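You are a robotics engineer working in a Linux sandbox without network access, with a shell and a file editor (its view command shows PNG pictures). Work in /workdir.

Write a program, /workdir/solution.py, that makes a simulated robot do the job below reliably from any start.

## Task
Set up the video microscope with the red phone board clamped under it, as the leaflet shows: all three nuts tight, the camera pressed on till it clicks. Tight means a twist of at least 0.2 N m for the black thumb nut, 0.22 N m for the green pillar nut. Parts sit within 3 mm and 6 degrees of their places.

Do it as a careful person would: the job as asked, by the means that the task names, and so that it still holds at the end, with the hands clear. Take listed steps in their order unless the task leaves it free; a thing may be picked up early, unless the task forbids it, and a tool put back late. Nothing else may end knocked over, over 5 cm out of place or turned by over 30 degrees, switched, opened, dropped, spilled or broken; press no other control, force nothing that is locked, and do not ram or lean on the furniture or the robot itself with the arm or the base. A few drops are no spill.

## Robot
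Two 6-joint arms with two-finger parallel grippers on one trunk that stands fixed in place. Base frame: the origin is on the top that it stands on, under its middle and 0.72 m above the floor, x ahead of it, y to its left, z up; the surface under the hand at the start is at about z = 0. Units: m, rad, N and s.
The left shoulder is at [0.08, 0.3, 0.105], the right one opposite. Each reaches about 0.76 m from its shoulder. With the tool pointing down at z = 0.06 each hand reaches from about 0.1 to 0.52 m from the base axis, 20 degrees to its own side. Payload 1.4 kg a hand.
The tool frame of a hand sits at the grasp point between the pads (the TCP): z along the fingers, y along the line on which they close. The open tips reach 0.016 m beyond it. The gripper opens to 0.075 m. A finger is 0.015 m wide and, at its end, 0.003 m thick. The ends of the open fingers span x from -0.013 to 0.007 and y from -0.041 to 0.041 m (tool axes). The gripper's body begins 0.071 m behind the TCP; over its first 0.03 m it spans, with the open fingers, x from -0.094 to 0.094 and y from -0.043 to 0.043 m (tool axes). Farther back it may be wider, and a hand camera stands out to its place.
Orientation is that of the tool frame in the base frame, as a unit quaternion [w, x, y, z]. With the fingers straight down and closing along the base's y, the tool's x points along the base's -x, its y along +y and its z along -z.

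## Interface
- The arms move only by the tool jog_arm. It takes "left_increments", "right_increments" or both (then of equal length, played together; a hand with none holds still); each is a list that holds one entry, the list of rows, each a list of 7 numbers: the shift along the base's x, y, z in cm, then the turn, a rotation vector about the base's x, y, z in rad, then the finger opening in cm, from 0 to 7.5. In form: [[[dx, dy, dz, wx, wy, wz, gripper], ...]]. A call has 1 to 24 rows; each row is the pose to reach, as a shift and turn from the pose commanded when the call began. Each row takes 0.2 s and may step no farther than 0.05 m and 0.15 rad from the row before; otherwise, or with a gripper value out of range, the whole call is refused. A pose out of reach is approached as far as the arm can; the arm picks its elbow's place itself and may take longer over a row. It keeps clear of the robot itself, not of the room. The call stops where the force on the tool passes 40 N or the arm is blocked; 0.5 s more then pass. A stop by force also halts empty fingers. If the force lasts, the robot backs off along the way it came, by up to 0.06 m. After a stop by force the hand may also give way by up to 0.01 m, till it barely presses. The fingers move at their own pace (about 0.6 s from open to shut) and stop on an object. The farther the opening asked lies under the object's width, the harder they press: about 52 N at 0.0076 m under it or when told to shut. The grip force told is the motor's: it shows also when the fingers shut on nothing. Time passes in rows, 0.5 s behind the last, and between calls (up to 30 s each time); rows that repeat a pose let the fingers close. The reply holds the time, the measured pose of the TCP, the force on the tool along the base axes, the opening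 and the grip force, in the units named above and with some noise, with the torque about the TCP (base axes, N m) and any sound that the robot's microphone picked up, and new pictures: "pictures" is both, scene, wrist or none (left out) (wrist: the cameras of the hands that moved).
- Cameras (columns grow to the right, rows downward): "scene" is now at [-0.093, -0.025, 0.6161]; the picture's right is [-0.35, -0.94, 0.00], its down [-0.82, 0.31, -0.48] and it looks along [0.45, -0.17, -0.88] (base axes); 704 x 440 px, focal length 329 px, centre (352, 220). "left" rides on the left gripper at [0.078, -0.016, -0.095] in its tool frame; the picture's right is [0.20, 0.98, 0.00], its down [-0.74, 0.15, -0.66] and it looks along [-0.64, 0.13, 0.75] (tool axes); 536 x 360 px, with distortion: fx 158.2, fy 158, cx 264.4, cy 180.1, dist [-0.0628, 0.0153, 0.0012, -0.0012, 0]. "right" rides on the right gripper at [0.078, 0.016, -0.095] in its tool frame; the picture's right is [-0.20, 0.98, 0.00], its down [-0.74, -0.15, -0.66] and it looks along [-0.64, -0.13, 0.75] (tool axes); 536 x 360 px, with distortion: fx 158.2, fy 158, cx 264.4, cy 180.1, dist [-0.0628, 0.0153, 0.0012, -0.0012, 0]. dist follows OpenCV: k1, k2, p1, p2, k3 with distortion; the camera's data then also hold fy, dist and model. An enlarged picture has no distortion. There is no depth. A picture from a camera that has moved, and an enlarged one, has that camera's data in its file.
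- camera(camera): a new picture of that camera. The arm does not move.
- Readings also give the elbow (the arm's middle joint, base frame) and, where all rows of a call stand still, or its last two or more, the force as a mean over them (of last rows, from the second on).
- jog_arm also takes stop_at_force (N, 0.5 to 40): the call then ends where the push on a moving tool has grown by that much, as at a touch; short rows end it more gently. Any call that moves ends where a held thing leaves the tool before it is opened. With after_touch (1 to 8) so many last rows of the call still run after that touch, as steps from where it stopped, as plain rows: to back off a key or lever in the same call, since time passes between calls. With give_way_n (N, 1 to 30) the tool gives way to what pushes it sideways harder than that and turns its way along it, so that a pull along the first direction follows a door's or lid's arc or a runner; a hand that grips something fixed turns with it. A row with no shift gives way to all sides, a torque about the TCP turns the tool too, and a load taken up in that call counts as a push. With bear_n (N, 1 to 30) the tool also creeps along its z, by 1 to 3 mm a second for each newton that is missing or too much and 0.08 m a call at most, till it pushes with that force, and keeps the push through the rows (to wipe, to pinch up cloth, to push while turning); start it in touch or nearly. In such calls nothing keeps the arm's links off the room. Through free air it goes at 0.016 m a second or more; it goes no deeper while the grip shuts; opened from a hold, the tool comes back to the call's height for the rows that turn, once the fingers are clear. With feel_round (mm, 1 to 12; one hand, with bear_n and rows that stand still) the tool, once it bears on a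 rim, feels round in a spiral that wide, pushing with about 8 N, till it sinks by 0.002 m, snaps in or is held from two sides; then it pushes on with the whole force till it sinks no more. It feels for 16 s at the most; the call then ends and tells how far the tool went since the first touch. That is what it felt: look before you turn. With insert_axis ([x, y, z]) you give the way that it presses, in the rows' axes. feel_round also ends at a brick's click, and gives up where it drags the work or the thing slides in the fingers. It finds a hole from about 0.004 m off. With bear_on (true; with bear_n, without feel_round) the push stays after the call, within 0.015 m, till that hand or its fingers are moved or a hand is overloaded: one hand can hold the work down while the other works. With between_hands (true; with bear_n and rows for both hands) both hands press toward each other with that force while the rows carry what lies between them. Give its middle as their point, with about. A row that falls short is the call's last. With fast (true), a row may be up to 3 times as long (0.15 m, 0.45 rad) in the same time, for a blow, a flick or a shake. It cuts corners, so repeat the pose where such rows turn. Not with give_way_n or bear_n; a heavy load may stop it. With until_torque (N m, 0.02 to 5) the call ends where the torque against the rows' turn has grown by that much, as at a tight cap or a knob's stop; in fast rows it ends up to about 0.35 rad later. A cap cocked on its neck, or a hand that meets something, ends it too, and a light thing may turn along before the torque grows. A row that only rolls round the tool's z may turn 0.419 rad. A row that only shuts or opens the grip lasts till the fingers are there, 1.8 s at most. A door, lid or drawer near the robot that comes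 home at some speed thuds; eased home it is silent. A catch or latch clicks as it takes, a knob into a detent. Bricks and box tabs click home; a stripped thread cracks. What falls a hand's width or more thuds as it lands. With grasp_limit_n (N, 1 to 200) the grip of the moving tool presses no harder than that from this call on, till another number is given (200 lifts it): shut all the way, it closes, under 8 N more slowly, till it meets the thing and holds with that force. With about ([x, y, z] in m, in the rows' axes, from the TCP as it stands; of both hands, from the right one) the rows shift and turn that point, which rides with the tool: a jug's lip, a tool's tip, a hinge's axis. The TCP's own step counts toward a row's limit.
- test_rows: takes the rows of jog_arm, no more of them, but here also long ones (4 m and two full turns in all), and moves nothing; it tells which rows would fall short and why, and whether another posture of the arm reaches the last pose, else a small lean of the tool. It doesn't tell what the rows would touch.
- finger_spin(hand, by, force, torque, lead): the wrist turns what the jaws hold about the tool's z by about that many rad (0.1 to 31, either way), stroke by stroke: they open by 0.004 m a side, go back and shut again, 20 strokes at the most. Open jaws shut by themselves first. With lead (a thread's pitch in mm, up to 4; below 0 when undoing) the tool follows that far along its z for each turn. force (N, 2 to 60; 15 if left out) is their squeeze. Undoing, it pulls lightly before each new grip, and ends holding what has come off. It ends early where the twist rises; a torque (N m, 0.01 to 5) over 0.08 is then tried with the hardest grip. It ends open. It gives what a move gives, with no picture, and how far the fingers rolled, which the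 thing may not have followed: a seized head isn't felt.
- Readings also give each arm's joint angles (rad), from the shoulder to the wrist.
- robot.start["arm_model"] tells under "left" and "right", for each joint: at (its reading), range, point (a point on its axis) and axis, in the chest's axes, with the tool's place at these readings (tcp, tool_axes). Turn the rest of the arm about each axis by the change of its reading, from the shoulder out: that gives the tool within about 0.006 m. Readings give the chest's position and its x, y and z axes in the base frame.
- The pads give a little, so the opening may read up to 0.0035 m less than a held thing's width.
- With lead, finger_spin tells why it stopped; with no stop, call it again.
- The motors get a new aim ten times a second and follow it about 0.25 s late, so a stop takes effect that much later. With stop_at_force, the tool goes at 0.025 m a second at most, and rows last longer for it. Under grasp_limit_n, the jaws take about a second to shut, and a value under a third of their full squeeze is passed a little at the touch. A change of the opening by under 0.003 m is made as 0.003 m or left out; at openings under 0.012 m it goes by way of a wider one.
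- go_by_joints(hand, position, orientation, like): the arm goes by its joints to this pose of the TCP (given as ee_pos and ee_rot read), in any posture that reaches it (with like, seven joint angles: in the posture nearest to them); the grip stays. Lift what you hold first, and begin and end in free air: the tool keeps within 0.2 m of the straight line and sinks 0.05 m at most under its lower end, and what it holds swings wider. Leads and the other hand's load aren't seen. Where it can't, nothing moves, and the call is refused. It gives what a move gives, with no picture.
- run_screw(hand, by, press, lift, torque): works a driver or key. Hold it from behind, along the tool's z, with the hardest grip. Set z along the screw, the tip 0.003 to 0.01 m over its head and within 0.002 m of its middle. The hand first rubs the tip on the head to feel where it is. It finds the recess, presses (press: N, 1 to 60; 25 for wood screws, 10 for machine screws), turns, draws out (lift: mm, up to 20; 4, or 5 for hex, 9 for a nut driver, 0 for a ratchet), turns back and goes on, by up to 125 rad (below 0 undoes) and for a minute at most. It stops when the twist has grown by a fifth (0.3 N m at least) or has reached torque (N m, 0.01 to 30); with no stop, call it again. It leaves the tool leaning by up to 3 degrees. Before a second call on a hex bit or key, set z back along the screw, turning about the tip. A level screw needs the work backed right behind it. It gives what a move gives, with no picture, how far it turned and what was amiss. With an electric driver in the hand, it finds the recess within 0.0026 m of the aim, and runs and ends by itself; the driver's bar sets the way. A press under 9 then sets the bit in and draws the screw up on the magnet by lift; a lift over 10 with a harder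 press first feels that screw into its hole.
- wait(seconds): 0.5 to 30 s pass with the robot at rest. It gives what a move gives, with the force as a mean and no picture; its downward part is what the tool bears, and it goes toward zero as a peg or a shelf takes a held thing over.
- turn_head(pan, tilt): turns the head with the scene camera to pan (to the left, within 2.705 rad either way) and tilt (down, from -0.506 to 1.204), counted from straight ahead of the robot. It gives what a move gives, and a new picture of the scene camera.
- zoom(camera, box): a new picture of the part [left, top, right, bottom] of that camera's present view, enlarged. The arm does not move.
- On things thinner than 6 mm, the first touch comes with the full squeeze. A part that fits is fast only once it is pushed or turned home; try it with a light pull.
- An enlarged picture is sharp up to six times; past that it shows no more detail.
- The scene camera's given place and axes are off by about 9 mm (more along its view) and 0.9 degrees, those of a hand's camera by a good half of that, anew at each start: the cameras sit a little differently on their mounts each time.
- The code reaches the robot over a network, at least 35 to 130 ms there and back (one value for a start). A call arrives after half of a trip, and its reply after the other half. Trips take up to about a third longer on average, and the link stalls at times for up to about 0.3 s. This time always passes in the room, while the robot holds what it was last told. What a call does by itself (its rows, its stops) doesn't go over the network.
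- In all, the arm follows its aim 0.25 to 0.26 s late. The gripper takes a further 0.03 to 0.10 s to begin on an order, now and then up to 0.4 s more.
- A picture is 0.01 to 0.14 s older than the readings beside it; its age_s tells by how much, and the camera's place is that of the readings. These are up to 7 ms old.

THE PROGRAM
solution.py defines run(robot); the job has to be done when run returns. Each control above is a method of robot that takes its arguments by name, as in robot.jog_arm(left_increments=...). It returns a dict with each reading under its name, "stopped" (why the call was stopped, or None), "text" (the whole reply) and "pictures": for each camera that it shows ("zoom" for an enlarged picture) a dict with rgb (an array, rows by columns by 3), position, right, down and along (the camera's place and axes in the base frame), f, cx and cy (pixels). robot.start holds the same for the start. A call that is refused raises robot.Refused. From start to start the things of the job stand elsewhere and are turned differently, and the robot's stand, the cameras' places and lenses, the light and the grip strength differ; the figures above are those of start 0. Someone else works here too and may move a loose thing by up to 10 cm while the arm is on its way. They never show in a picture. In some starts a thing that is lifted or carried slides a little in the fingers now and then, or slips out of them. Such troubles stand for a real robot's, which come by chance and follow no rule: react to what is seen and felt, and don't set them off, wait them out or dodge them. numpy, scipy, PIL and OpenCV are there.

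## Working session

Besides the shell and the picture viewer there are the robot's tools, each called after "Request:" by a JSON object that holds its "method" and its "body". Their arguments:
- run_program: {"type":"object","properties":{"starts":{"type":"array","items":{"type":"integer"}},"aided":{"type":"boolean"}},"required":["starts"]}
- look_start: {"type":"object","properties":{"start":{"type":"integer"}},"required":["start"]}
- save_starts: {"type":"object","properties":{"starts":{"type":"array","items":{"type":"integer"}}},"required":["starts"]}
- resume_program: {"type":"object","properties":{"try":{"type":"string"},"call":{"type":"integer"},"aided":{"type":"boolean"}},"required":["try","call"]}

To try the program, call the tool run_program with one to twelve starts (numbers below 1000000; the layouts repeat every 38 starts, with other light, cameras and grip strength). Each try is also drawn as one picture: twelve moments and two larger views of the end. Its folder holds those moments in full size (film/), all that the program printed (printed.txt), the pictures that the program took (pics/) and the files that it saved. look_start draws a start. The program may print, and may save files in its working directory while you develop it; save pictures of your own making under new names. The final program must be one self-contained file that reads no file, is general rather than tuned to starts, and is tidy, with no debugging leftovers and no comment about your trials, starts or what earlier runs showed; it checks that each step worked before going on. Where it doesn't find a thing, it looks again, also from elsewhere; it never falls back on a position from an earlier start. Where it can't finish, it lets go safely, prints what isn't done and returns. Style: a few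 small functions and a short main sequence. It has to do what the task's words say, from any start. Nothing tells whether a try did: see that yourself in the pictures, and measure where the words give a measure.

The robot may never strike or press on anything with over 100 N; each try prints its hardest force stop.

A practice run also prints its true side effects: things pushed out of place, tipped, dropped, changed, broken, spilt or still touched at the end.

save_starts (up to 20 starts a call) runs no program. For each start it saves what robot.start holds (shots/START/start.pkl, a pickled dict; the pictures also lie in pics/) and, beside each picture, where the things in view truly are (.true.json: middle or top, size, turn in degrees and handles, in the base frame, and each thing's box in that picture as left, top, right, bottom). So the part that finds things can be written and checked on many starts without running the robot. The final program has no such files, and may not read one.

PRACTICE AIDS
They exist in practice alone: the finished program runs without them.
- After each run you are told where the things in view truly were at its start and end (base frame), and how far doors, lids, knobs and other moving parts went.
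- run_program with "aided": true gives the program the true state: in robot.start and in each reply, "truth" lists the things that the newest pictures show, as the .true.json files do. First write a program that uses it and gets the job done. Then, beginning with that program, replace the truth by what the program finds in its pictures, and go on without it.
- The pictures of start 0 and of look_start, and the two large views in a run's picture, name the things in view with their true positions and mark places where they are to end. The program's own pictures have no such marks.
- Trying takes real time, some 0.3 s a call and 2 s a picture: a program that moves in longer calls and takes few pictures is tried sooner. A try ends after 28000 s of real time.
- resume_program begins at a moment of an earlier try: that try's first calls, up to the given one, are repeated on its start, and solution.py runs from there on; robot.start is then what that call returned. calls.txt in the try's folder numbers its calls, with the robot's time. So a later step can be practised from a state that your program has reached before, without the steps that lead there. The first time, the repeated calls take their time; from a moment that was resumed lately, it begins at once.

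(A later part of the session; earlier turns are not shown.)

```bash
cd /workdir; cat dev/src/70_plan*
```

```text
# ---------------------------------------------------------------- choosing a hand and a grasp

TILTS = np.radians([-60, -50, -40, -30, -20, -10, 0, 10, 20, 30, 40, 45, 50, 55, 60, 70])
SIDE_TILTS = np.radians([40, 45, 50, 55, 60, 70, 80, 90, 100, 115, 130, 140])          # for a part that lies on its side
PAD = np.array([(x, 0, z) for x in np.linspace(-7, 7, 8) for z in np.linspace(-8, TIP, 17)])
STANDOFF = 32.0                                   # how far the hand stays back before and after a grasp


@dataclass(frozen=True)
class Pinch:
    """Where a part can be held: between faces that far apart across a level direction, with the tips down to low."""
    width: float
    low: float
    high: float
    across: float = 0.0
    at: tuple = (0.0, 0.0)
    cost: float = 0.0
    squeeze: float = FULL_SQUEEZE

    def tool(self, side, tilt):
        """The tool's pose in the part's frame; its fingers lean by tilt about the line on which they close."""
        R = rz(self.across + side * PI / 2) @ ry(PI - tilt)
        pad = PAD @ R.T
        bottom = pad[:, 2].min()
        middle = pad[pad[:, 2] - bottom < self.high - self.low].mean(0)
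        return pose((self.at[0] - middle[0], self.at[1] - middle[1], self.low - bottom), R)


@dataclass
class Seat:
    """Where a part belongs on a host. It meets its guide entry mm higher, fits it closely from snug mm, and may be let go below let_go mm."""
    host: Thing
    local: np.ndarray
    entry: float
    snug: float
    let_go: float = 0.0
    twist: float = 0.0
    click: bool = False

    @property
    def T(self):
        return self.host.T @ self.local


class Part(Thing):
    def __init__(self, belief, name, shape, symmetry, pinches, seat, rest=0.0):
        super().__init__(belief, name, shape, symmetry, rest)
        self.pinches, self.seat, self.loose = pinches, seat, bool(seat.twist or seat.click)
        self.failed, self.origin, self.in_reach = [], None, False

    @property
    def miss(self):
        """Its offset from its seat."""
        return self.T[:3, 3] - self.seat.T[:3, 3]

    @property
    def near_seat(self):
        return (self.seat.host.seated or self.seat.host.shape is STAND) and norm(self.miss[:2]) < 12 and self.miss[2] > -6 and self.upright

    @property
    def engaged(self):
        """Whether it is well on its guide."""
        return self.near_seat and norm(self.miss[:2]) < 5 and self.miss[2] < self.seat.snug - 3.2

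    @property
    def home(self):
        """Whether it is on its seat; what lies between low guides must not ride on them."""
        miss, rise = gap(self.seat.T, self.T), (self.corners - apply(self.seat.T, self.shape.corners))[:, 2].max()
        return self.found and norm(miss[:3]) < 2.5 and norm(miss[3:]) < 0.08 and (self.seat.snug > 6 or rise < 1.3 + 0.4 * len(self.failed))


@dataclass
class Plan:
    """One move of a part, from where it lies to its seat or to a stopover."""
    part: Part
    arm: Arm
    pinch: Pinch
    grasp: np.ndarray                             # the tool's pose in the part's frame
    cost: float
    skew: float = 0.0                             # by how much the closing fingers have to turn the part
    plumb: tuple = (0, 0, 1)                      # about this axis of its own
    pick_turn: np.ndarray = None                  # which of the part's like sides faces the hand, where it lies
    seat_turn: np.ndarray = None                  # and on its seat
    drop: float = 0.0                             # how far above the seat the hand has to let go
    sweep: float = 0.0                            # how far it can turn a nut clockwise from there
    stopover: np.ndarray = None                   # where on the table the part is to go instead

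    @property
    def approach(self):
        """The tool's pose in the part's frame before the fingers close."""
        pivot = pose((*self.pinch.at, self.grasp[2, 3]))
        return pivot @ pose(R=rot(np.multiply(self.skew, self.plumb))) @ inv(pivot) @ self.grasp

    @property
    def opening(self):
        return min(self.pinch.width + 13 + 50 * abs(self.skew), WIDE_OPEN)

    @property
    def goal(self):
        return self.part.seat.T @ self.seat_turn

    def like(self, other):
        return self.arm is other.arm and self.pinch is other.pinch and norm(gap(self.grasp, other.grasp)[3:]) < 0.2


def backed(T, distance):
    return T @ pose((0, 0, -distance))


def strain(bench, arm, poses, opening, without=()):
    """A cost for taking the tool through these poses; infinite if it can't be done."""
    path = [arm.solve(T) for T in poses]
    if any(q is None for q in path):
        return np.inf
    room = bench.clearance(arm, [arm.joints(lifted(T, 2.0)) if T[2, 3] < 60 else q for T, q in zip(poses, path)], opening, without=without).min()
    leeway, stretch = min(arm.leeway(q) for q in path), min(q[2] for q in path)
    if room < 0.5:
        return np.inf
    return max(0, 1 - room / 6) + max(0, 1 - leeway / 0.15) + max(0, 0.9 - stretch) + 0.2 * abs(path[0][4]) + 0.05 * abs(path[0][5])


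def in_sight(arm, q, points, bodies):
    """Which of the points these bodies do not hide from the hand's camera at those joint angles."""
    eye = (arm.tool(q) @ arm.camera.local)[:3, 3]
    return cast(bodies, eye, unit(points - eye))[0] > np.linalg.norm(points - eye, axis=1) - 1


def hidden(bench, plan, q, T):
    """Whether other things hide most of the part, at that pose, from the hand's camera at those joint angles."""
    return in_sight(plan.arm, q, apply(T, plan.part.shape.sketch), bench.scene(plan.part)).mean() < 0.45


def pick_cost(bench, plan, T, without=()):
    """A cost for taking the part from that pose, or for setting it down there."""
    arm, tool = plan.arm, T @ plan.approach
    cost = strain(bench, arm, [tool, backed(tool, STANDOFF / 2), backed(tool, STANDOFF), lifted(tool, STANDOFF)], plan.opening, without)
    return cost + 2.0 * (cost < np.inf and hidden(bench, plan, arm.joints(backed(tool, STANDOFF)), T))


def seat_cost(bench, plan, T):
    """A cost for setting the part down at T from above, and the height at which it has to be let go."""
    seat, tool, opening = plan.part.seat, lifted(T @ plan.grasp, max(-plan.pinch.low, 0)), plan.pinch.width + 8
    hover = [plan.arm.eased(lifted(tool, height), T[:3, 3] + UP * height) for height in (seat.entry + 6, seat.entry + 14)]
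    entering = strain(bench, plan.arm, [lifted(tool, seat.snug + 4), *hover], opening, [plan.part])
    for drop in np.arange(0, seat.let_go + 0.1, 12) if entering < np.inf else ():
        low = lifted(tool, drop)
        cost = strain(bench, plan.arm, [low, backed(low, STANDOFF), lifted(tool, (drop + seat.entry) / 2)], opening, [plan.part])
        if cost < np.inf:
            return max(entering, cost) + 0.012 * drop, drop
    return np.inf, 0.0


def cheapest(plans):
    return sorted((plan for plan in plans if plan.cost < np.inf), key=lambda plan: plan.cost)


def grasps(bench, part, tilts=TILTS):
    """Ways to hold the part; upright ones are liked better, and those that went wrong before less."""
    plans = [Plan(part, arm, pinch, pinch.tool(side, tilt), pinch.cost + (0.5 * tilt if tilt > 0 else -2 * tilt))
             for arm, pinch, side, tilt in product(bench.arms, part.pinches, (1, -1)[:1 + part.symmetry % 2], tilts)]
    return cheapest(replace(plan, cost=plan.cost + 0.6 * sum(map(plan.like, part.failed))) for plan in plans)


def seatings(bench, part):
    """All ways to hold the part that let a hand set it on its seat."""
    plans = grasps(bench, part)
    for plan in plans:
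        costs, drops = np.array([seat_cost(bench, plan, part.seat.T @ turn) for turn in part.turns()]).T
        best, cost = costs.argmin(), costs.min()
        if part.seat.twist:
            cost, best, steps = min((costs[np.arange(k - n, k + 1)].mean() + 4 / n, k, n) for k in range(ROUND) for n in range(2, 9))
            plan.sweep = steps * 2 * PI / ROUND
        plan.seat_turn, plan.drop = part.turns()[best], drops[best]
        plan.cost += cost
    return cheapest(plans)


def picks(bench, plans, count=1, without=()):
    """The best few of these plans for their part as it lies."""
    best = []
    for plan in plans:
        if len(best) == count and plan.cost > best[-1].cost:
            break
        part, ways = plan.part, []
        turns = part.turns()
        if not part.upright and part.symmetry == 4:
            turns += [pose((0, 0, part.shape.hi[2]), rx(PI)) @ turn for turn in turns]
        for skew in (0, 0.25, -0.25, 0.45, -0.45)[:1 if part.symmetry == ROUND and part.upright else 3 if part.rest else 5]:
            if not ways:
                skewed = [replace(plan, skew=skew, plumb=(part.T @ turn)[2, :3], pick_turn=turn, cost=plan.cost + 6 * abs(skew)) for turn in turns]
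                ways = cheapest(replace(way, cost=way.cost + pick_cost(bench, way, part.T @ way.pick_turn, without)) for way in skewed)
        best = cheapest(best + ways[:1])[:count]
    return best


@contextmanager
def foreseen(bench, part):
    """The bench as it will be when the part's turn has come."""
    earlier = {other: (other.parent, other.local, other.found) for other in bench.parts[:bench.parts.index(part)] if not other.seated}
    for other in earlier:
        other.parent, other.local, other.found = other.seat.host, other.seat.local, True
    yield
    for other, state in earlier.items():
        other.parent, other.local, other.found = state


def free_spots(bench, part, lie=np.eye(4)):
    """Poses for the part, lying so, on open table, the handiest first."""
    grid = np.stack(np.meshgrid(np.arange(0, 640, 10), np.arange(-600, 600, 10), 10.0, indexing='ij'), -1).reshape(-1, 3)
    fixed = bench.scene(part) + [(FOOT_ZONE, arm.foot) for arm in bench.arms] + [MAST]
    room = np.min([bench.clutter.distance(grid)] + [shape.distance(apply(inv(T), grid)) for shape, T in fixed], 0).reshape(64, 120)
    places, spots = grid[(np.abs(grid[:, 0] - 320) < 200) & (np.abs(grid[:, 1]) < 480)] * (1, 1, 0), []
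    for turn in np.arange(0, 2 * PI / (part.symmetry if lie[2, 2] > 0.7 else 1) - 0.01, PI / 6):
        T = pose(R=rz(turn)) @ pose(-apply(lie, part.shape.middle) * (1, 1, 0)) @ lie
        cells = np.round((places[:, None] + apply(T, part.shape.sketch) - grid[0]) / 10).astype(int)
        least = room[cells[..., 0], cells[..., 1]].min(1)
        merit = np.where(least > 17, np.minimum(least, 50) - 0.06 * np.linalg.norm(places - (280, 0, 0), axis=1), -np.inf)
        for _ in range(16):
            best = merit.argmax()
            spots.append((merit[best], pose(places[best]) @ T))
            merit[np.linalg.norm(places - places[best], axis=1) < 70] = -np.inf
    return [T for merit, T in sorted(spots, key=lambda spot: -spot[0]) if merit > -np.inf]


def setting_down(bench, plans, T):
    """The best of these plans for setting their part down at T."""
    part = plans[0].part
    ways = [replace(plan, skew=0, seat_turn=turn) for plan in plans for turn in part.turns()[::max(part.symmetry // 8, 1)]]
    cost, k = min((way.cost + pick_cost(bench, way, T @ way.seat_turn, [part]), k) for k, way in enumerate(ways))
    return replace(ways[k], cost=cost, skew=plans[k * len(plans) // len(ways)].skew, stopover=T)


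def first_holds(bench, part):
    """Each hand's best few ways to take the part as it lies."""
    holds = grasps(bench, part, TILTS if part.upright else SIDE_TILTS)
    return cheapest(way for arm in bench.arms for way in picks(bench, [plan for plan in holds if plan.arm is arm], 6))


def best_stopover(bench, firsts, spots, onward, most=np.inf):
    """One of the first plans, made to end at the spot from which the onward plans cost least, and less than most."""
    part, best = firsts[0].part, None
    with foreseen(bench, part):
        costs = [min(setting_down(bench, onward, T).cost if onward else 9, 9) + k / len(spots) / 2 for k, T in enumerate(spots)]
    for k in np.argsort(costs):
        if costs[k] < most and norm(gap(part.T, spots[k]) * (1, 1, 1, 100, 100, 100 / part.symmetry)) > 40:
            first = setting_down(bench, firsts, spots[k])
            if costs[k] + first.cost / 3 < most:
                most, best = costs[k] + first.cost / 3, first
    return best


def stopover(bench, part, most=np.inf):
    """A plan to stand the part in a place from which it can be seated for less than most, or else in any handy place.

    A part on its side that no hand can stand up is first laid down turned another way.
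    """
    firsts = first_holds(bench, part)
    if not firsts:
        return None
    with foreseen(bench, part):
        plans = seatings(bench, part)
    onward = [plan for arm in bench.arms for plan in [p for p in plans if p.arm is arm][:4]]
    best = best_stopover(bench, firsts, free_spots(bench, part), onward, most)
    if best or part.upright or most < np.inf:
        return best
    return best_stopover(bench, firsts, free_spots(bench, part, part.lies()[-1]), grasps(bench, part, SIDE_TILTS[1:4:2]), 9)


def hindrances(bench, part):
    """The fewest loose parts that have to go before a hand can get at this one."""
    others = [other for other in bench.parts if other.found and not other.seated and other is not part and other.shape is not BOARD]
    others = sorted((other for other in others if norm(other.middle - part.middle) < 300), key=lambda other: -other.shape.radius)
    for other in list(others):
        if picks(bench, grasps(bench, part), without=[o for o in others if o is not other]):
            others.remove(other)
    return others if picks(bench, grasps(bench, part), without=others) else []


def way_out(bench, part, depth=2):
    """A plan to move the part aside or, if it is hemmed in, one that is in its way."""
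    plan = None if part.shape is BOARD else stopover(bench, part)
    for other in hindrances(bench, part) if depth and not plan else ():
        plan = plan or way_out(bench, other, depth - 1)
    return plan


def shut_in(bench, part):
    """Whether the part will be much harder to get at when its turn has come than it is now."""
    now = picks(bench, grasps(bench, part))
    with foreseen(bench, part):
        then = picks(bench, grasps(bench, part))
    return bool(now) and (not then or then[0].cost > now[0].cost + 0.6)


def choose(bench, part):
    """The next move toward getting the part onto its seat."""
    for later in bench.parts[bench.parts.index(part) + 1:] if part.shape is BRACKET else ():
        if later.found and not later.in_reach:
            later.in_reach = True
            if shut_in(bench, later) and (plan := stopover(bench, later)):
                return plan
    plans = seatings(bench, part)
    if not plans:
        raise Hopeless(f'no hand can reach the place of the {part.name}')
    if part.loose and part.engaged:
        return replace(plans[0], pick_turn=pose(R=rz(yaw_of(plans[0].goal) - yaw_of(part.T))))
    for direct in picks(bench, plans, without=[part.seat.host] * (part.shape is BOARD)):
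        awkward = direct.cost > plans[0].cost + 1.6 and part.shape is not BOARD
        return awkward and stopover(bench, part, direct.cost - 1.0) or direct
    if plan := way_out(bench, part):
        return plan
    raise Hopeless(f'no hand can take the {part.name} as it lies')


def add_kit(bench):
    """Enters the parts, in the order of the leaflet."""
    def part(name, shape, symmetry, pinches, host, place, entry, snug=None, turn=0.0, rest=0.0, **fastening):
        seat = Seat(host, pose(place, rz(turn)), entry, snug or entry, **fastening)
        return bench.add(Part(bench.belief, name, shape, symmetry, pinches, seat, rest))

    def on_pillar(name, shape, symmetry, pinches, z):
        return part(name, shape, symmetry, pinches, stand, (PILLAR_X, 0, z), PILLAR_TOP - z, 173 - z, let_go=max(155 - z, 0))

    def by_ring(width, high):
        return [Pinch(width, 2, high, across, (-PILLAR_X, 0), 1.2) for across in np.radians([45, 67, 90, 113, 135])]

    stand = bench.stand
    cradle = part('teal cradle', CRADLE, 2, [Pinch(56, 0.6, 5, squeeze=6)], stand, (0, 0, 16.5), 4.5)
    part('red phone board', BOARD, 1, [Pinch(40, -3.2, 1.7)], cradle, (0, 0, 5), 2, rest=8)
    sides = ('left', STUD_Y, 0), ('right', -STUD_Y, PI)
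    for side, y, turn in sides:
        part(f'{side} gold clamp', CLAMP, 1, [Pinch(20, 1, 8), Pinch(49, 2, 8, PI / 2, (0, -0.5), 0.3)], stand, (0, y, 22.6), STUD_TOP - 22.6, turn=turn)
    for side, y, _ in sides:
        part(f'{side} thumb nut', THUMB_NUT, ROUND, [Pinch(26.2, 5, 15)], stand, (0, y, 30.6), 13, twist=0.2)
    on_pillar('long spacer', LONG_SPACER, 4, [Pinch(30, 37, 55), Pinch(30, 10, 55)], 16)
    on_pillar('ring lamp', LAMP, 1, [Pinch(30, 4, 22, PI / 2), *by_ring(58, 16)], 71)
    on_pillar('orange spacer', SHORT_SPACER, 4, [Pinch(30, 3, 20)], 93)
    focus = on_pillar('focus arm', FOCUS_ARM, 1, [Pinch(30, 22, 40, PI / 2, (3, 0)), *by_ring(52, 18)], 113)
    bracket = on_pillar('monitor bracket', BRACKET, 1, [Pinch(30, 2, 24), *[Pinch(20.8, 2, 24, 0, (0, -y), y / 120) for y in (45, 85)]], 153)
    part('washer', WASHER, ROUND, [Pinch(32, 0.4, 5)], stand, (PILLAR_X, 0, 177), PILLAR_TOP - 177)
    part('green nut', PILLAR_NUT, ROUND, [Pinch(34.2, 5, 15)], stand, (PILLAR_X, 0, 182), 13, twist=0.22)
    lens = part('zoom lens', LENS, ROUND, [Pinch(44, 44, 66)], focus, (-PILLAR_X, 0, -17), 35)
    part('blue camera', CAMERA, ROUND, [Pinch(44, 8, 36)], lens, (0, 0, 75.5), 10.5, click=True)
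    part('monitor', MONITOR, 1, [Pinch(14, low, 78, 0, (0, y), 0.004 * abs(y)) for low in (55, 24) for y in (0, 35, -35)],
         bracket, (0, -84.3, 6.5), 17.5, rest=4, let_go=8)
```

```bash
cd /workdir; cat dev/src/25_search* dev/src/20_vision*; cat dev/exp/main1.py
```

```text
# ---------------------------------------------------------------- finding things by colour and outline

def tones(rgb):
    """Colours as two ratios and a brightness, all logarithmic."""
    v = np.log(np.asarray(rgb, np.float32) + 15)
    return np.stack([v[..., 0] - v[..., 1], v[..., 2] - v[..., 1], v.max(-1)], -1)


def likeness(seen, expected):
    """How well tones agree, from 0 to 1; shade and shine change a colour's depth more than its hue."""
    d, depth = seen - expected, np.hypot(expected[..., 0], expected[..., 1])
    width = 0.085 + 0.07 * (expected[..., 2] < 4.35)
    deeper = dots(d[..., :2], unit(expected[..., :2])) ** 2
    hue = (dots(d[..., :2], d[..., :2]) - deeper) / (width + 0.17 * depth) ** 2
    return np.exp(-0.5 * (hue + deeper / (width + 0.36 * depth) ** 2 + (d[..., 2] / 0.5) ** 2))


def is_mat(seen):
    d = seen - tones(TABLE_COLOUR)
    return (np.hypot(d[..., 0], d[..., 1]) < 0.075) & (d[..., 2] > -0.9) & (d[..., 2] < 0.4)


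TABLE_GRID = np.array([(x, y, 0.0) for x in range(-60, 760, 20) for y in range(-900, 700, 20)])


class Survey:
    """A wide view of the table, and which of its pixels show the bare mat, the robot, or a thing already found."""

    def __init__(self, camera, view, robot_bodies):
        self.camera, self.view, self.bodies = camera, view, robot_bodies
        self.robot = np.zeros(view.rgb.shape[:2], bool)
        for shape, T in robot_bodies:
            for solid in shape.solids:
                self.robot |= self.outline(solid, T, 3)
        colours = self.lookup(view.rgb, view.project(TABLE_GRID[view.inside(view.project(TABLE_GRID))]))
        mat = TABLE_COLOUR
        for width in (0.09, 0.06, 0.04):
            alike = colours[np.hypot(*(tones(colours) - tones(mat))[:, :2].T) < width]
            mat = np.median(alike, axis=0) if len(alike) else mat
        self.rgb = cv2.transform(cv2.GaussianBlur(view.rgb, (0, 0), 1.0), np.diag(TABLE_COLOUR / mat))
        self.mat = np.concatenate([is_mat(tones(rows)) for rows in np.array_split(self.rgb, 12)])
        self.explained, self.covered = self.robot.copy(), np.zeros_like(self.robot)

    def outline(self, solid, T, margin):
        mask, corners = np.zeros(self.robot.shape, np.uint8), apply(T, solid.corners)
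        corners = corners[(corners - self.view.T[:3, 3]) @ self.view.T[:3, 2] > 15]
        if len(corners):
            hull = cv2.convexHull(np.clip(self.view.project(corners), -20000, 20000).astype(np.int32))
            cv2.fillConvexPoly(mask, hull, 1)
            cv2.polylines(mask, [hull], True, 1, int(2 * margin * self.view.scale(corners.mean(0))) + 1)
        return mask > 0

    def explain(self, shape, T):
        for solid in shape.solids:
            mask = self.outline(solid, T, 4)
            self.covered |= mask
            self.explained[mask] |= likeness(tones(self.rgb[mask]), tones(0.85 * solid.colour)) > 0.1

    def lookup(self, image, pixels):
        at = np.clip(np.round(pixels).astype(int), 0, self.view.size - 1)
        return image[at[..., 1], at[..., 0]]

    def blots(self):
        """Places on the table and areas of the patches that show neither the mat nor anything known."""
        odd = cv2.morphologyEx(np.uint8(~(self.mat | self.covered | self.robot)), cv2.MORPH_OPEN, np.ones((5, 5)))
        _, _, stats, centres = cv2.connectedComponentsWithStats(odd)
        places = self.view.on_level(centres[1:], 5.0)
        return places, stats[1:, cv2.CC_STAT_AREA] / np.array([self.view.scale(place) for place in places]) ** 2

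    def candidates(self, shape, lie, turns, most):
        """Places where the shape's colours fill the space over its footprint and the mat lies round it, the likeliest first."""
        middle, floor, cells = apply(lie, shape.middle), apply(lie, shape.corners)[:, 2].min(), int(1.3 * shape.radius / 3) + 4
        patch = np.stack(np.meshgrid(*[3.0 * np.arange(-cells, cells + 1)] * 2, [-3000]), -1).reshape(-1, 3)
        depth = cast([(shape, lie)], middle + 3000 * UP, unit(patch))[0].reshape(2 * cells + 1, -1)
        footprint = np.isfinite(depth)
        height = np.median(middle[2] - floor + 3000 - depth[footprint])
        grid = np.stack(np.meshgrid(np.arange(-80, 800, 3.0), np.arange(-950, 750, 3.0), floor), -1)[:, :, 0]
        colours = {tuple(solid.colour) for solid in shape.solids if solid.radius > 0.3 * shape.radius} - {BRIGHT}
        like, mat, sighted = np.ones(grid.shape[:2], np.float32), np.zeros(grid.shape[:2], np.float32), False
        for share in (0.2, 0.5, 0.85) if height > 12 else (0.7,):
            pixels = self.view.project(grid + UP * share * height)
            seen, bare = tones(self.lookup(self.rgb, pixels)), self.lookup(self.mat, pixels)
            known = ~self.lookup(self.explained, pixels) & self.view.inside(pixels)
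            alike = np.max([likeness(seen, tones(0.85 * np.array(colour))) for colour in colours], 0)
            like = np.where(known, np.minimum(like, ndimage.grey_closing(2 * alike * ~bare, 3)), like)
            mat, sighted = np.maximum(mat, np.where(known, bare, 0.4)), sighted | known
        away = 3 * ndimage.distance_transform_edt(~footprint) - 0.2 * height
        strength = np.zeros(like.shape)
        for turn in turns:
            inner, rim = (ndimage.rotate(mask / mask.sum(), -math.degrees(turn), reshape=False, order=1) for mask in (footprint, (away > 2) & (away < 11)))
            filled, unseen = cv2.filter2D(like * sighted, -1, inner), cv2.filter2D(np.float32(~sighted), -1, inner)
            filled += np.minimum(0.4 * unseen, filled) - 0.7 * cv2.filter2D(like * sighted, -1, rim)
            strength = np.maximum(strength, filled * np.minimum(1.6 * cv2.filter2D(mat, -1, rim), 1))
        peaks = (strength == ndimage.maximum_filter(strength, int(shape.radius / 3) + 3)) & (strength > max(0.05, 0.3 * strength.max()))
        return grid[peaks][np.argsort(-strength[peaks])[:most]]

    def agreement(self, shape, T, shifts):
        """How much the picture looks like the shape at T, for each of these level shifts."""
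        view, middle = self.view, apply(T, shape.middle)
        corners, rim = view.project(apply(T, shape.corners)), 5 * view.scale(middle)
        lo, hi = corners.min(0) - rim, corners.max(0) + rim
        step = math.sqrt(np.prod(hi - lo) / 400)
        pixels = np.stack(np.meshgrid(np.arange(lo[0], hi[0], step), np.arange(lo[1], hi[1], step)), -1)
        _, colour, owner = cast([(shape, T)], view.T[:3, 3], view.rays(pixels.reshape(-1, 2)))
        inside = (owner == 0).reshape(pixels.shape[:2])
        distance, nearest = ndimage.distance_transform_edt(~inside, return_indices=True)
        used = distance <= max(rim / step, 1)
        expected, inside = tones(colour).reshape(*inside.shape, 3)[nearest[0], nearest[1]][used], inside[used]
        at = pixels[used] + (view.project(middle + shifts) - view.project(middle))[:, None]
        like = likeness(tones(self.lookup(self.rgb, at)), expected) * ~self.lookup(self.mat, at)
        like = np.where(self.lookup(self.explained, at) | ~view.inside(at, 0), 0.25, like)
        return like[:, inside].mean(1) - 0.7 * like[:, ~inside].mean(1)

    def find(self, thing, lie, others):
        """The best fit of a thing that lies so, turned any way, with its merit. What has fallen may lie aslant or on top of something."""
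        shape, symmetry, aslant = thing.shape, thing.symmetry if lie[2, 2] > 0.7 else 1, 0.012 + 0.09 * thing.dropped
        reach = np.linspace(-1, 1, 9) * max(0.22 * shape.radius, 6)
        shifts = np.array([(x, y, 0) for x in reach for y in reach])
        turns = np.arange(0, 2 * PI / symmetry - 0.01, min(11 / shape.radius, 0.26))
        guesses = []
        for place in self.candidates(shape, lie, turns, 6):
            for turn in turns:
                T = pose(R=rz(turn)) @ lie
                T[:2, 3] += (place - apply(T, shape.middle))[:2]
                agreement = self.agreement(shape, T, shifts)
                guesses.append((agreement.max(), pose(shifts[agreement.argmax()]) @ T))
        best, tried = (0.0, None), []
        for _, T in sorted(guesses, key=lambda guess: -guess[0]):
            if len(tried) < 6 and all(norm(gap(T, U) * (1, 1, 1, 0, 0, 30)) > 14 for U in tried):
                tried.append(T)
                T = pose(shifts[self.agreement(shape, T, shifts).argmax()]) @ T
                doubt = max(2.5, 0.04 * shape.radius)
                cov = spread((doubt, doubt, 2 + 6 * thing.dropped), (aslant, aslant, 0.07 if len(turns) > 1 else 0.001))
                fit = locate(self.view, shape, T, cov, others)
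                merit = fit.score * self.agreement(shape, fit.T, np.zeros((1, 3)))[0] * (fit.count > 12)
                best = max(best, (merit, fit), key=lambda found: found[0])
        return best


# ---------------------------------------------------------------- fitting models to pictures

def told_pose(picture):
    """Where the robot says that the picture was taken from."""
    return pose(1000 * np.array(picture['position']), rot(rotvec(np.array([picture['right'], picture['down'], picture['along']]).T)))


class View:
    """An undistorted picture and the pose T of its camera."""

    def __init__(self, picture, T=None):
        self.f, self.centre = picture['f'], np.array([picture['cx'], picture['cy']]) - 0.5
        self.told = told_pose(picture)
        self.T = self.told if T is None else T
        self.rgb, self.size = picture['rgb'], np.array(picture['rgb'].shape[1::-1])

    def project(self, points):
        v = (points - self.T[:3, 3]) @ self.T[:3, :3]
        return self.f * v[..., :2] / np.maximum(v[..., 2:], 1e-3) + self.centre

    def rays(self, pixels):
        v = (np.asarray(pixels, float) - self.centre) / self.f
        return unit(np.concatenate([v, np.ones_like(v[..., :1])], -1)) @ self.T[:3, :3].T

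    def on_level(self, pixels, z):
        rays = self.rays(pixels)
        return self.T[:3, 3] + rays * (z - self.T[2, 3]) / np.minimum(rays[..., 2:], -1e-3)

    def scale(self, point):
        """Pixels per mm at that point."""
        return self.f / max((point - self.T[:3, 3]) @ self.T[:3, 2], 20.0)

    def inside(self, pixels, margin=3):
        return ((pixels > margin) & (pixels < self.size - 1 - margin)).all(-1)

    def colours(self, pixels, blur=0.7):
        """The blurred picture's colours at a table of pixels."""
        at = np.clip(pixels, 0, self.size - 1)
        lo, hi = np.maximum(at.min((0, 1)) - 3 * blur - 2, 0).astype(int), (at.max((0, 1)) + 3 * blur + 3).astype(int)
        crop = cv2.GaussianBlur(self.rgb[lo[1]:hi[1], lo[0]:hi[0]].astype(np.float32), (0, 0), blur)
        return cv2.remap(crop, (at - lo).astype(np.float32), None, cv2.INTER_LINEAR, borderMode=cv2.BORDER_REPLICATE)


class Edges:
    """Those edge points of a shape at pose T that the view should show, and the change of colour across each."""

    def __init__(self, view, shape, T, others=(), most=420):
        eye = apply(inv(T), view.T[:3, 3])
        sight = unit(shape.points - eye)
        front1, front2 = dots(sight, shape.n1) < 0, dots(sight, shape.n2) < 0
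        outline = front1 != front2
        shadowed = (shape.points[:, 2] < 0.2) & (T[2, 3] < 9.5) & (T[2, 2] > 0.9) & ~shape.metal      # the foot of what rests
        mirroring = dots(sight + 0.35 * shape.decal, shape.decal) > 0                                 # a decal seen from far aside
        rows = np.flatnonzero(~shadowed & ~mirroring & (outline | (front1 & (dots(shape.n1, shape.n2) < 0.85))))
        rows = rows[view.inside(view.project(apply(T, shape.points[rows])), 4)]
        seen = view.f * np.linalg.norm(np.cross(shape.along[rows], sight[rows]), axis=1) / np.linalg.norm(shape.points[rows] - eye, axis=1)
        reach = np.cumsum(shape.length[rows] * seen)
        rows = rows[np.diff(reach // max(3.0, reach.max(initial=0) / (2 * most)), prepend=0) > 0]
        both = shape.n1[rows] + shape.n2[rows]
        grazed = unit(np.cross(shape.along[rows], sight[rows]))
        grazed = np.where(outline[rows, None], grazed * np.sign(dots(grazed, both))[:, None], unit(both))
        rounding = shape.fillet[rows, None] * (grazed - both / (1 + dots(shape.n1[rows], shape.n2[rows]))[:, None])
        sharp = apply(T, shape.points[rows])
        pixels = view.project(sharp)
        tangent = unit(view.project(sharp + 0.1 * shape.along[rows] @ T[:3, :3].T) - pixels)
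        normal = tangent[:, ::-1] * (1, -1)
        rays = view.rays(np.concatenate([pixels, pixels + 1.6 * normal, pixels - 1.6 * normal]))
        depth, colour, owner = (a.reshape(3, len(rows), *a.shape[1:]) for a in cast([(shape, T), *others], view.T[:3, 3], rays))
        distance = np.linalg.norm(sharp - view.T[:3, 3], axis=1)
        hidden = (depth[0] < distance - 0.6) | ((owner[1:] > 0) & (depth[1:] < distance - 3)).any(0)
        change = colour[1] - colour[2]
        metal = (shape.metal & outline)[rows]
        plain = metal | (np.linalg.norm(change, axis=1) > 0.16 * colour[1:].mean((0, 2)) + 8)
        keep = ~hidden & plain & (owner[1:] == 0).any(0)
        self.view, self.rows, self.normal, self.change = view, rows[keep], normal[keep], change[keep]
        self.local, self.outward, self.metal = (shape.points[rows] + rounding)[keep], grazed[keep], metal[keep]

    def match(self, steps):
        """How far these steps of colour across the edges go the expected way; round what shines any way will do."""
        along = np.maximum(dots(steps, unit(self.change)[:, None]), 0)
        return np.where(self.metal[:, None], np.linalg.norm(steps, axis=2), along)

    def jacobian(self, T):
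        """Pixels of the points, and how they shift across their edges as T is moved and as the shape swells."""
        view, points = self.view, apply(T, self.local)
        v = (points - view.T[:3, 3]) @ view.T[:3, :3]
        slope = np.c_[self.normal, -dots(self.normal, v[:, :2]) / v[:, 2]] * view.f / v[:, 2:] @ view.T[:3, :3].T
        return view.project(points), np.c_[slope, np.cross(points - T[:3, 3], slope), dots(slope @ T[:3, :3], self.outward)]

    def response(self, pixels, half, blur):
        """How much the picture looks like the expected edge at pixels (points x places x 2); may exceed 1."""
        across = half * self.normal[:, None]
        a, b = self.view.colours(pixels + across, blur), self.view.colours(pixels - across, blur)
        return self.match(a - b) ** 2 / (np.linalg.norm(a - b, axis=2) + 1e-3) / (6 + 0.075 * (a + b).mean(2))

    def peaks(self, T, reach):
        """Offsets across each edge at which the picture has an edge like it, and their weights."""
        pixels, _ = self.jacobian(T)
        steps = np.arange(-reach, reach + 1.0)
        line = pixels[:, None] + steps[None, :, None] * self.normal[:, None]
        sideways = (self.normal[:, ::-1] * (1.5, -1.5))[:, None]
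        profile = sum(np.split(self.view.colours(np.concatenate([line - sideways, line, line + sideways])), 3)) / 3
        slope = profile[:, 2:] - profile[:, :-2]
        along = self.match(slope)
        left, mid, right = along[:, :-2], along[:, 1:-1], along[:, 2:]
        strength = mid ** 2 / (np.linalg.norm(slope[:, 1:-1], axis=2) + 1e-3) / (5 + 0.1 * profile[:, 2:-2].mean(2))
        weight = np.where((mid >= left) & (mid > right), strength ** 2 / (1 + strength ** 2), 0)
        offset = steps[2:-2] + np.clip((right - left) / (2 * (2 * mid - left - right) + 1e-6), -0.5, 0.5)
        best = np.argsort(-weight, axis=1)[:, :5]
        return pixels, np.take_along_axis(offset, best, 1), np.take_along_axis(weight, best, 1)


@dataclass
class Fit:
    T: np.ndarray
    score: float = 0.0                                      # share of the expected edges that were found
    count: int = 0                                          # edge points in sight
    middle: np.ndarray = None                               # where those lie
    info: np.ndarray = None                                 # inverse covariance from the picture
    pull: np.ndarray = None                                 # info times the move that the picture alone asks for


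def search_near(view, shape, T, cov, others):
    """The best pose on a grid over what cov allows round T, and the grid's step in pixels."""
    edges = Edges(view, shape, T, others, most=45)
    if len(edges.local) < 6:
        return T, 0.0
    root = np.linalg.cholesky(cov)
    _, sizes, ways = np.linalg.svd(edges.jacobian(T)[1][:, :6] @ root / math.sqrt(len(edges.local)), full_matrices=False)
    step = 2.5
    while np.prod(2 * np.round(3.2 * sizes / step) + 1) > 4000:
        step *= 1.2
    grid = np.meshgrid(*[np.arange(-n, n + 1) * step / max(size, 1e-6) for size in sizes for n in [round(3.2 * size / step)]])
    grid = np.stack(grid, -1).reshape(-1, 6)
    moves, points = grid @ ways @ root.T, apply(T, edges.local)[:, None]
    response = edges.response(view.project(points + moves[:, :3] + np.cross(moves[:, 3:], points - T[:3, 3])), 0.7 * step, round(step) / 2)
    best = np.argmax((response ** 2 / (1 + response ** 2)).mean(0) - 0.006 * dots(grid, grid))
    return moved(T, moves[best]), step


def refine(view, shape, T, prior, cov, others=(), reaches=(10, 5)):
    """Moves T till the shape's edges lie on those of the picture; prior and cov tell what was known before.

    The shape may swell or shrink a little, since blur and glare make things look larger or smaller.
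    """
    stiffness, swell = np.pad(np.linalg.inv(cov), (0, 1)), 0.0
    for reach in reaches:
        edges = Edges(view, shape, T, others)
        if len(edges.local) < 6:
            return Fit(T)
        (_, offset, weight), J, move = edges.peaks(T, reach + 2), edges.jacobian(T)[1], np.r_[np.zeros(6), swell]
        scale = view.scale(apply(T, edges.local.mean(0)))
        noise = (0.3 ** 2 + (0.08 * scale) ** 2) * max(1, len(J) / 25)
        firmness = np.r_[np.zeros(6), 1 / (0.2 ** 2 + (0.3 / scale) ** 2)]
        for sigma in np.geomspace(max(reach / 2.5, 1.2), 0.9, 7):
            miss = offset - (J @ move)[:, None]
            like = weight * np.exp(-0.5 * (miss / sigma) ** 2)
            share = like / (like.sum(1, keepdims=True) + 0.12) / (noise * sigma)
            info, pull = (J.T * share.sum(1)) @ J + np.diag(firmness), J.T @ (share * miss).sum(1) - firmness * move
            step = np.linalg.solve(info + stiffness, pull + stiffness @ (np.r_[gap(T, prior), 0] - move))
            move += step
        T, swell = moved(T, move[:6]), move[6]
    support = np.minimum((weight * np.exp(-0.5 * (miss / 1.3) ** 2)).max(1) / 0.6, 1)
    drop_swell = np.c_[np.eye(6), -info[:6, 6] / info[6, 6]]
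    return Fit(T, float(support.mean()), len(support), apply(T, edges.local.mean(0)), drop_swell @ info[:, :6], drop_swell @ (pull - info @ step))

def locate(view, shape, T, cov, others):
    """Fits the shape to the picture, wherever cov allows it to be round T."""
    start, step = search_near(view, shape, T, cov, others)
    return refine(view, shape, start, T, cov, others, (round(2 * step) + 2, 5))


def off(plan):
    part=plan.part; return fmt(min((gap(g,part.T) for g in (plan.goal,part.seat.T)),key=lambda e:norm(e[3:])))
def _trace(name,method):
    f=globals()[name]
    def g(*a,**k):
        plan=next(x for x in a if isinstance(x,Plan)); arm=plan.arm; _s=getattr(arm,method); n=D.calls
        def send(*b,**kk):
            try: _s(*b,**kk)
            finally:
                if name!='screw_down' or arm.opening==0: L(f'    {name}: off',off(plan),'aim',gap(arm.T,arm.aimed)[:3].round(1),'F',arm.force,'T',arm.torque if name!='slide' else '',f'w {arm.width:.1f}')
        setattr(arm,method,send)
        try: r=f(*a,**k); L('  ',name.upper(),D.calls-n,f'drop {plan.drop:.0f}'); return r
        finally: delattr(arm,method)
    globals()[name]=g
_trace('slide','line'); _trace('screw_down','send'); _trace('press_on','send')
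_wiggle=wiggle
def wiggle(bench,plan,T,size,depth,hopping=False):
    _wiggle(bench,plan,T,size,depth,hopping); L('WIGGLE' if size==4 else 'TAMP' if size>4 else 'ROCK',key_of(plan.part),'hop' if hopping else 'ros',off(plan),f'level {plan.part.seat.snug:.1f} rest {resting_height(plan):.1f} F',plan.arm.force)
_lay=lay; OFFSET=0; D.forced=[]
def force(plan,h):
    if OFFSET and D.forced.count(plan.part.name)<(1 if plan.part.shape is BOARD else REPEAT):
        D.forced.append(plan.part.name); e=np.random.default_rng().normal(0,OFFSET,3); plan.arm.glide(over(plan.part,moved(plan.goal,np.array([e[0],e[1],0,0,0,e[2]/70])),h)); L('FORCED',e); return True
def lay(bench,plan):
    n=D.calls; _lay(bench,plan); L('LAID',D.calls-n,off(plan)); force(plan,3)
_enter=enter; _slide=slide; REPEAT=1
def enter(bench,plan):
    D.skip=plan.part.shape is CRADLE and force(plan,5.5)
    if not D.skip: _enter(bench,plan)
def slide(bench,plan):
    if not D.skip: _slide(bench,plan)
_push=push_edge
def push_edge(bench,part,point,way,distance):
    L('PUSH',point[:2],f'{distance:.1f}'); _l=Arm.line
    def line(s,T,step=25.0,**k):
        _l(s,T,step,**k)
        if step==0.8: L('    pushed',s.hand[0],fmt(gap(T,s.T)),'F',s.force)
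    Arm.line=line
    try: return _push(bench,part,point,way,distance)
    finally: Arm.line=_l
_beside=beside_stud
def beside_stud(plan,k):
    _r=plan.arm.relax
    def relax(): L('FELT',off(plan),'F',plan.arm.force); _r()
    plan.arm.relax=relax
    try: return _beside(plan,k)
    finally: del plan.arm.relax
_choose=choose
def choose(bench,part):
    t=time.process_time(); plan=_choose(bench,part); part=plan.part; L('=====',part.name,plan_str(part,plan),'' if plan.stopover is None else f'STOPOVER {plan.stopover[:2,3]}','from',part.T[:3,3].round(),f'cpu {time.process_time()-t:.0f}'); return plan
_lift=lift
def lift(bench,plan): _lift(bench,plan); L('in hand',fmt(gap(inv(plan.grasp),plan.part.local)))
_find_again=find_again
def find_again(bench,thing):
    L('SEARCH',thing.name); n=len(VIEWS); _find_again(bench,thing); L('FOUND',thing.name,thing.T[:3,3].round(),f'up {thing.T[2,2]:.2f}','views',len(VIEWS)-n)
def truth_of(bench,part,cam):
    return [t for t in (bench.robot.camera(camera=cam).get('truth',[]) if TRUE else []) if TRUTH.get(t['name'],[0])[0]==key_of(part) and norm(1000*np.array(t['centre'])[:2]-part.middle[:2])<25]
_check=check
def check(bench,plan):
    part=plan.part; _check(bench,plan); L('RESULT',part.name,part.seated,off(plan),*[f"TRUE {(1000*np.array(t['foot_top_z'])).round()}" for t in truth_of(bench,part,plan.arm.hand)])
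def print(*a):
    L('TROUBLE',*a,'in',[f.name for f in traceback.extract_tb(sys.exc_info()[2]) if f.name not in ('g','install','advance')]); D.troubles+=1
    if D.troubles>TROUBLES: raise RuntimeError('too many troubles')
DROP=[]; _send=Arm.send
def send(s,path,**k):
    p=s.held
    if p and key_of(p) in DROP and sys._getframe(1).f_code.co_name=='swing':
        DROP.remove(key_of(p)); n=min(int(np.random.default_rng().uniform(3,16)),len(path))
        _send(s,path[:n]); L('TROUBLE forced drop',p.T[:3,3].round()); s.opening=s.width+7; _send(s,[path[n-1]]*2); s.opening=0; return _send(s,[path[n-1]]*5)
    return _send(s,path,**k)
Arm.send=send
_attend=attend
def attend(bench,plan):
    _attend(bench,plan); w=plan.arm.other.camera.T[:3,3]-plan.part.seat.T[:3,3]-UP*plan.part.seat.entry; L('attend',f'{norm(w):.0f} mm {math.degrees(math.asin(unit(w)[2])):.0f} deg')
D.troubles=0; TRUE=True; TROUBLES=12; TODO=range(16)
def run(robot):
    robot=Spy(robot)
    try:
        if BLOB: bench,stand,parts=restore(robot,BLOB); D.calls=CALL; D.bench=bench
        else:
            D.bench=bench=Bench(robot); add_kit(bench); parts=bench.parts; stand=bench.stand
            for a in bench.arms: rise(a)
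            survey_table(bench); L('MISSING',[t.name for t in bench.things if not t.found])
            if not stand.found: find_again(bench,stand)
            calibrate(bench); L('STAND',stand.T[:2,3].round(),round(math.degrees(yaw_of(stand.T))))
        for k,part in enumerate(parts):
            if part.seated or k not in TODO: continue
            save(str(k),(bench,stand,parts))
            try:
                install(bench,part)
                for _ in range((REPEAT-1)*(OFFSET>0 and k==0)): part.seated=False; part.failed=[]; install(bench,part)
            except Hopeless as t:
                L('TROUBLE',t)
                if k in (0,6,7,8,9,10) or any(a.held for a in bench.arms): raise
                L('SKIP',part.name)
        save('end',(bench,stand,parts)); finish(bench)
        L('DONE',f'cpu {time.process_time():.0f}',time.strftime('%H:%M:%S'))
    except Exception: L('FAILED',traceback.format_exc()); sys.stdout.write(traceback.format_exc()[-150:])
```

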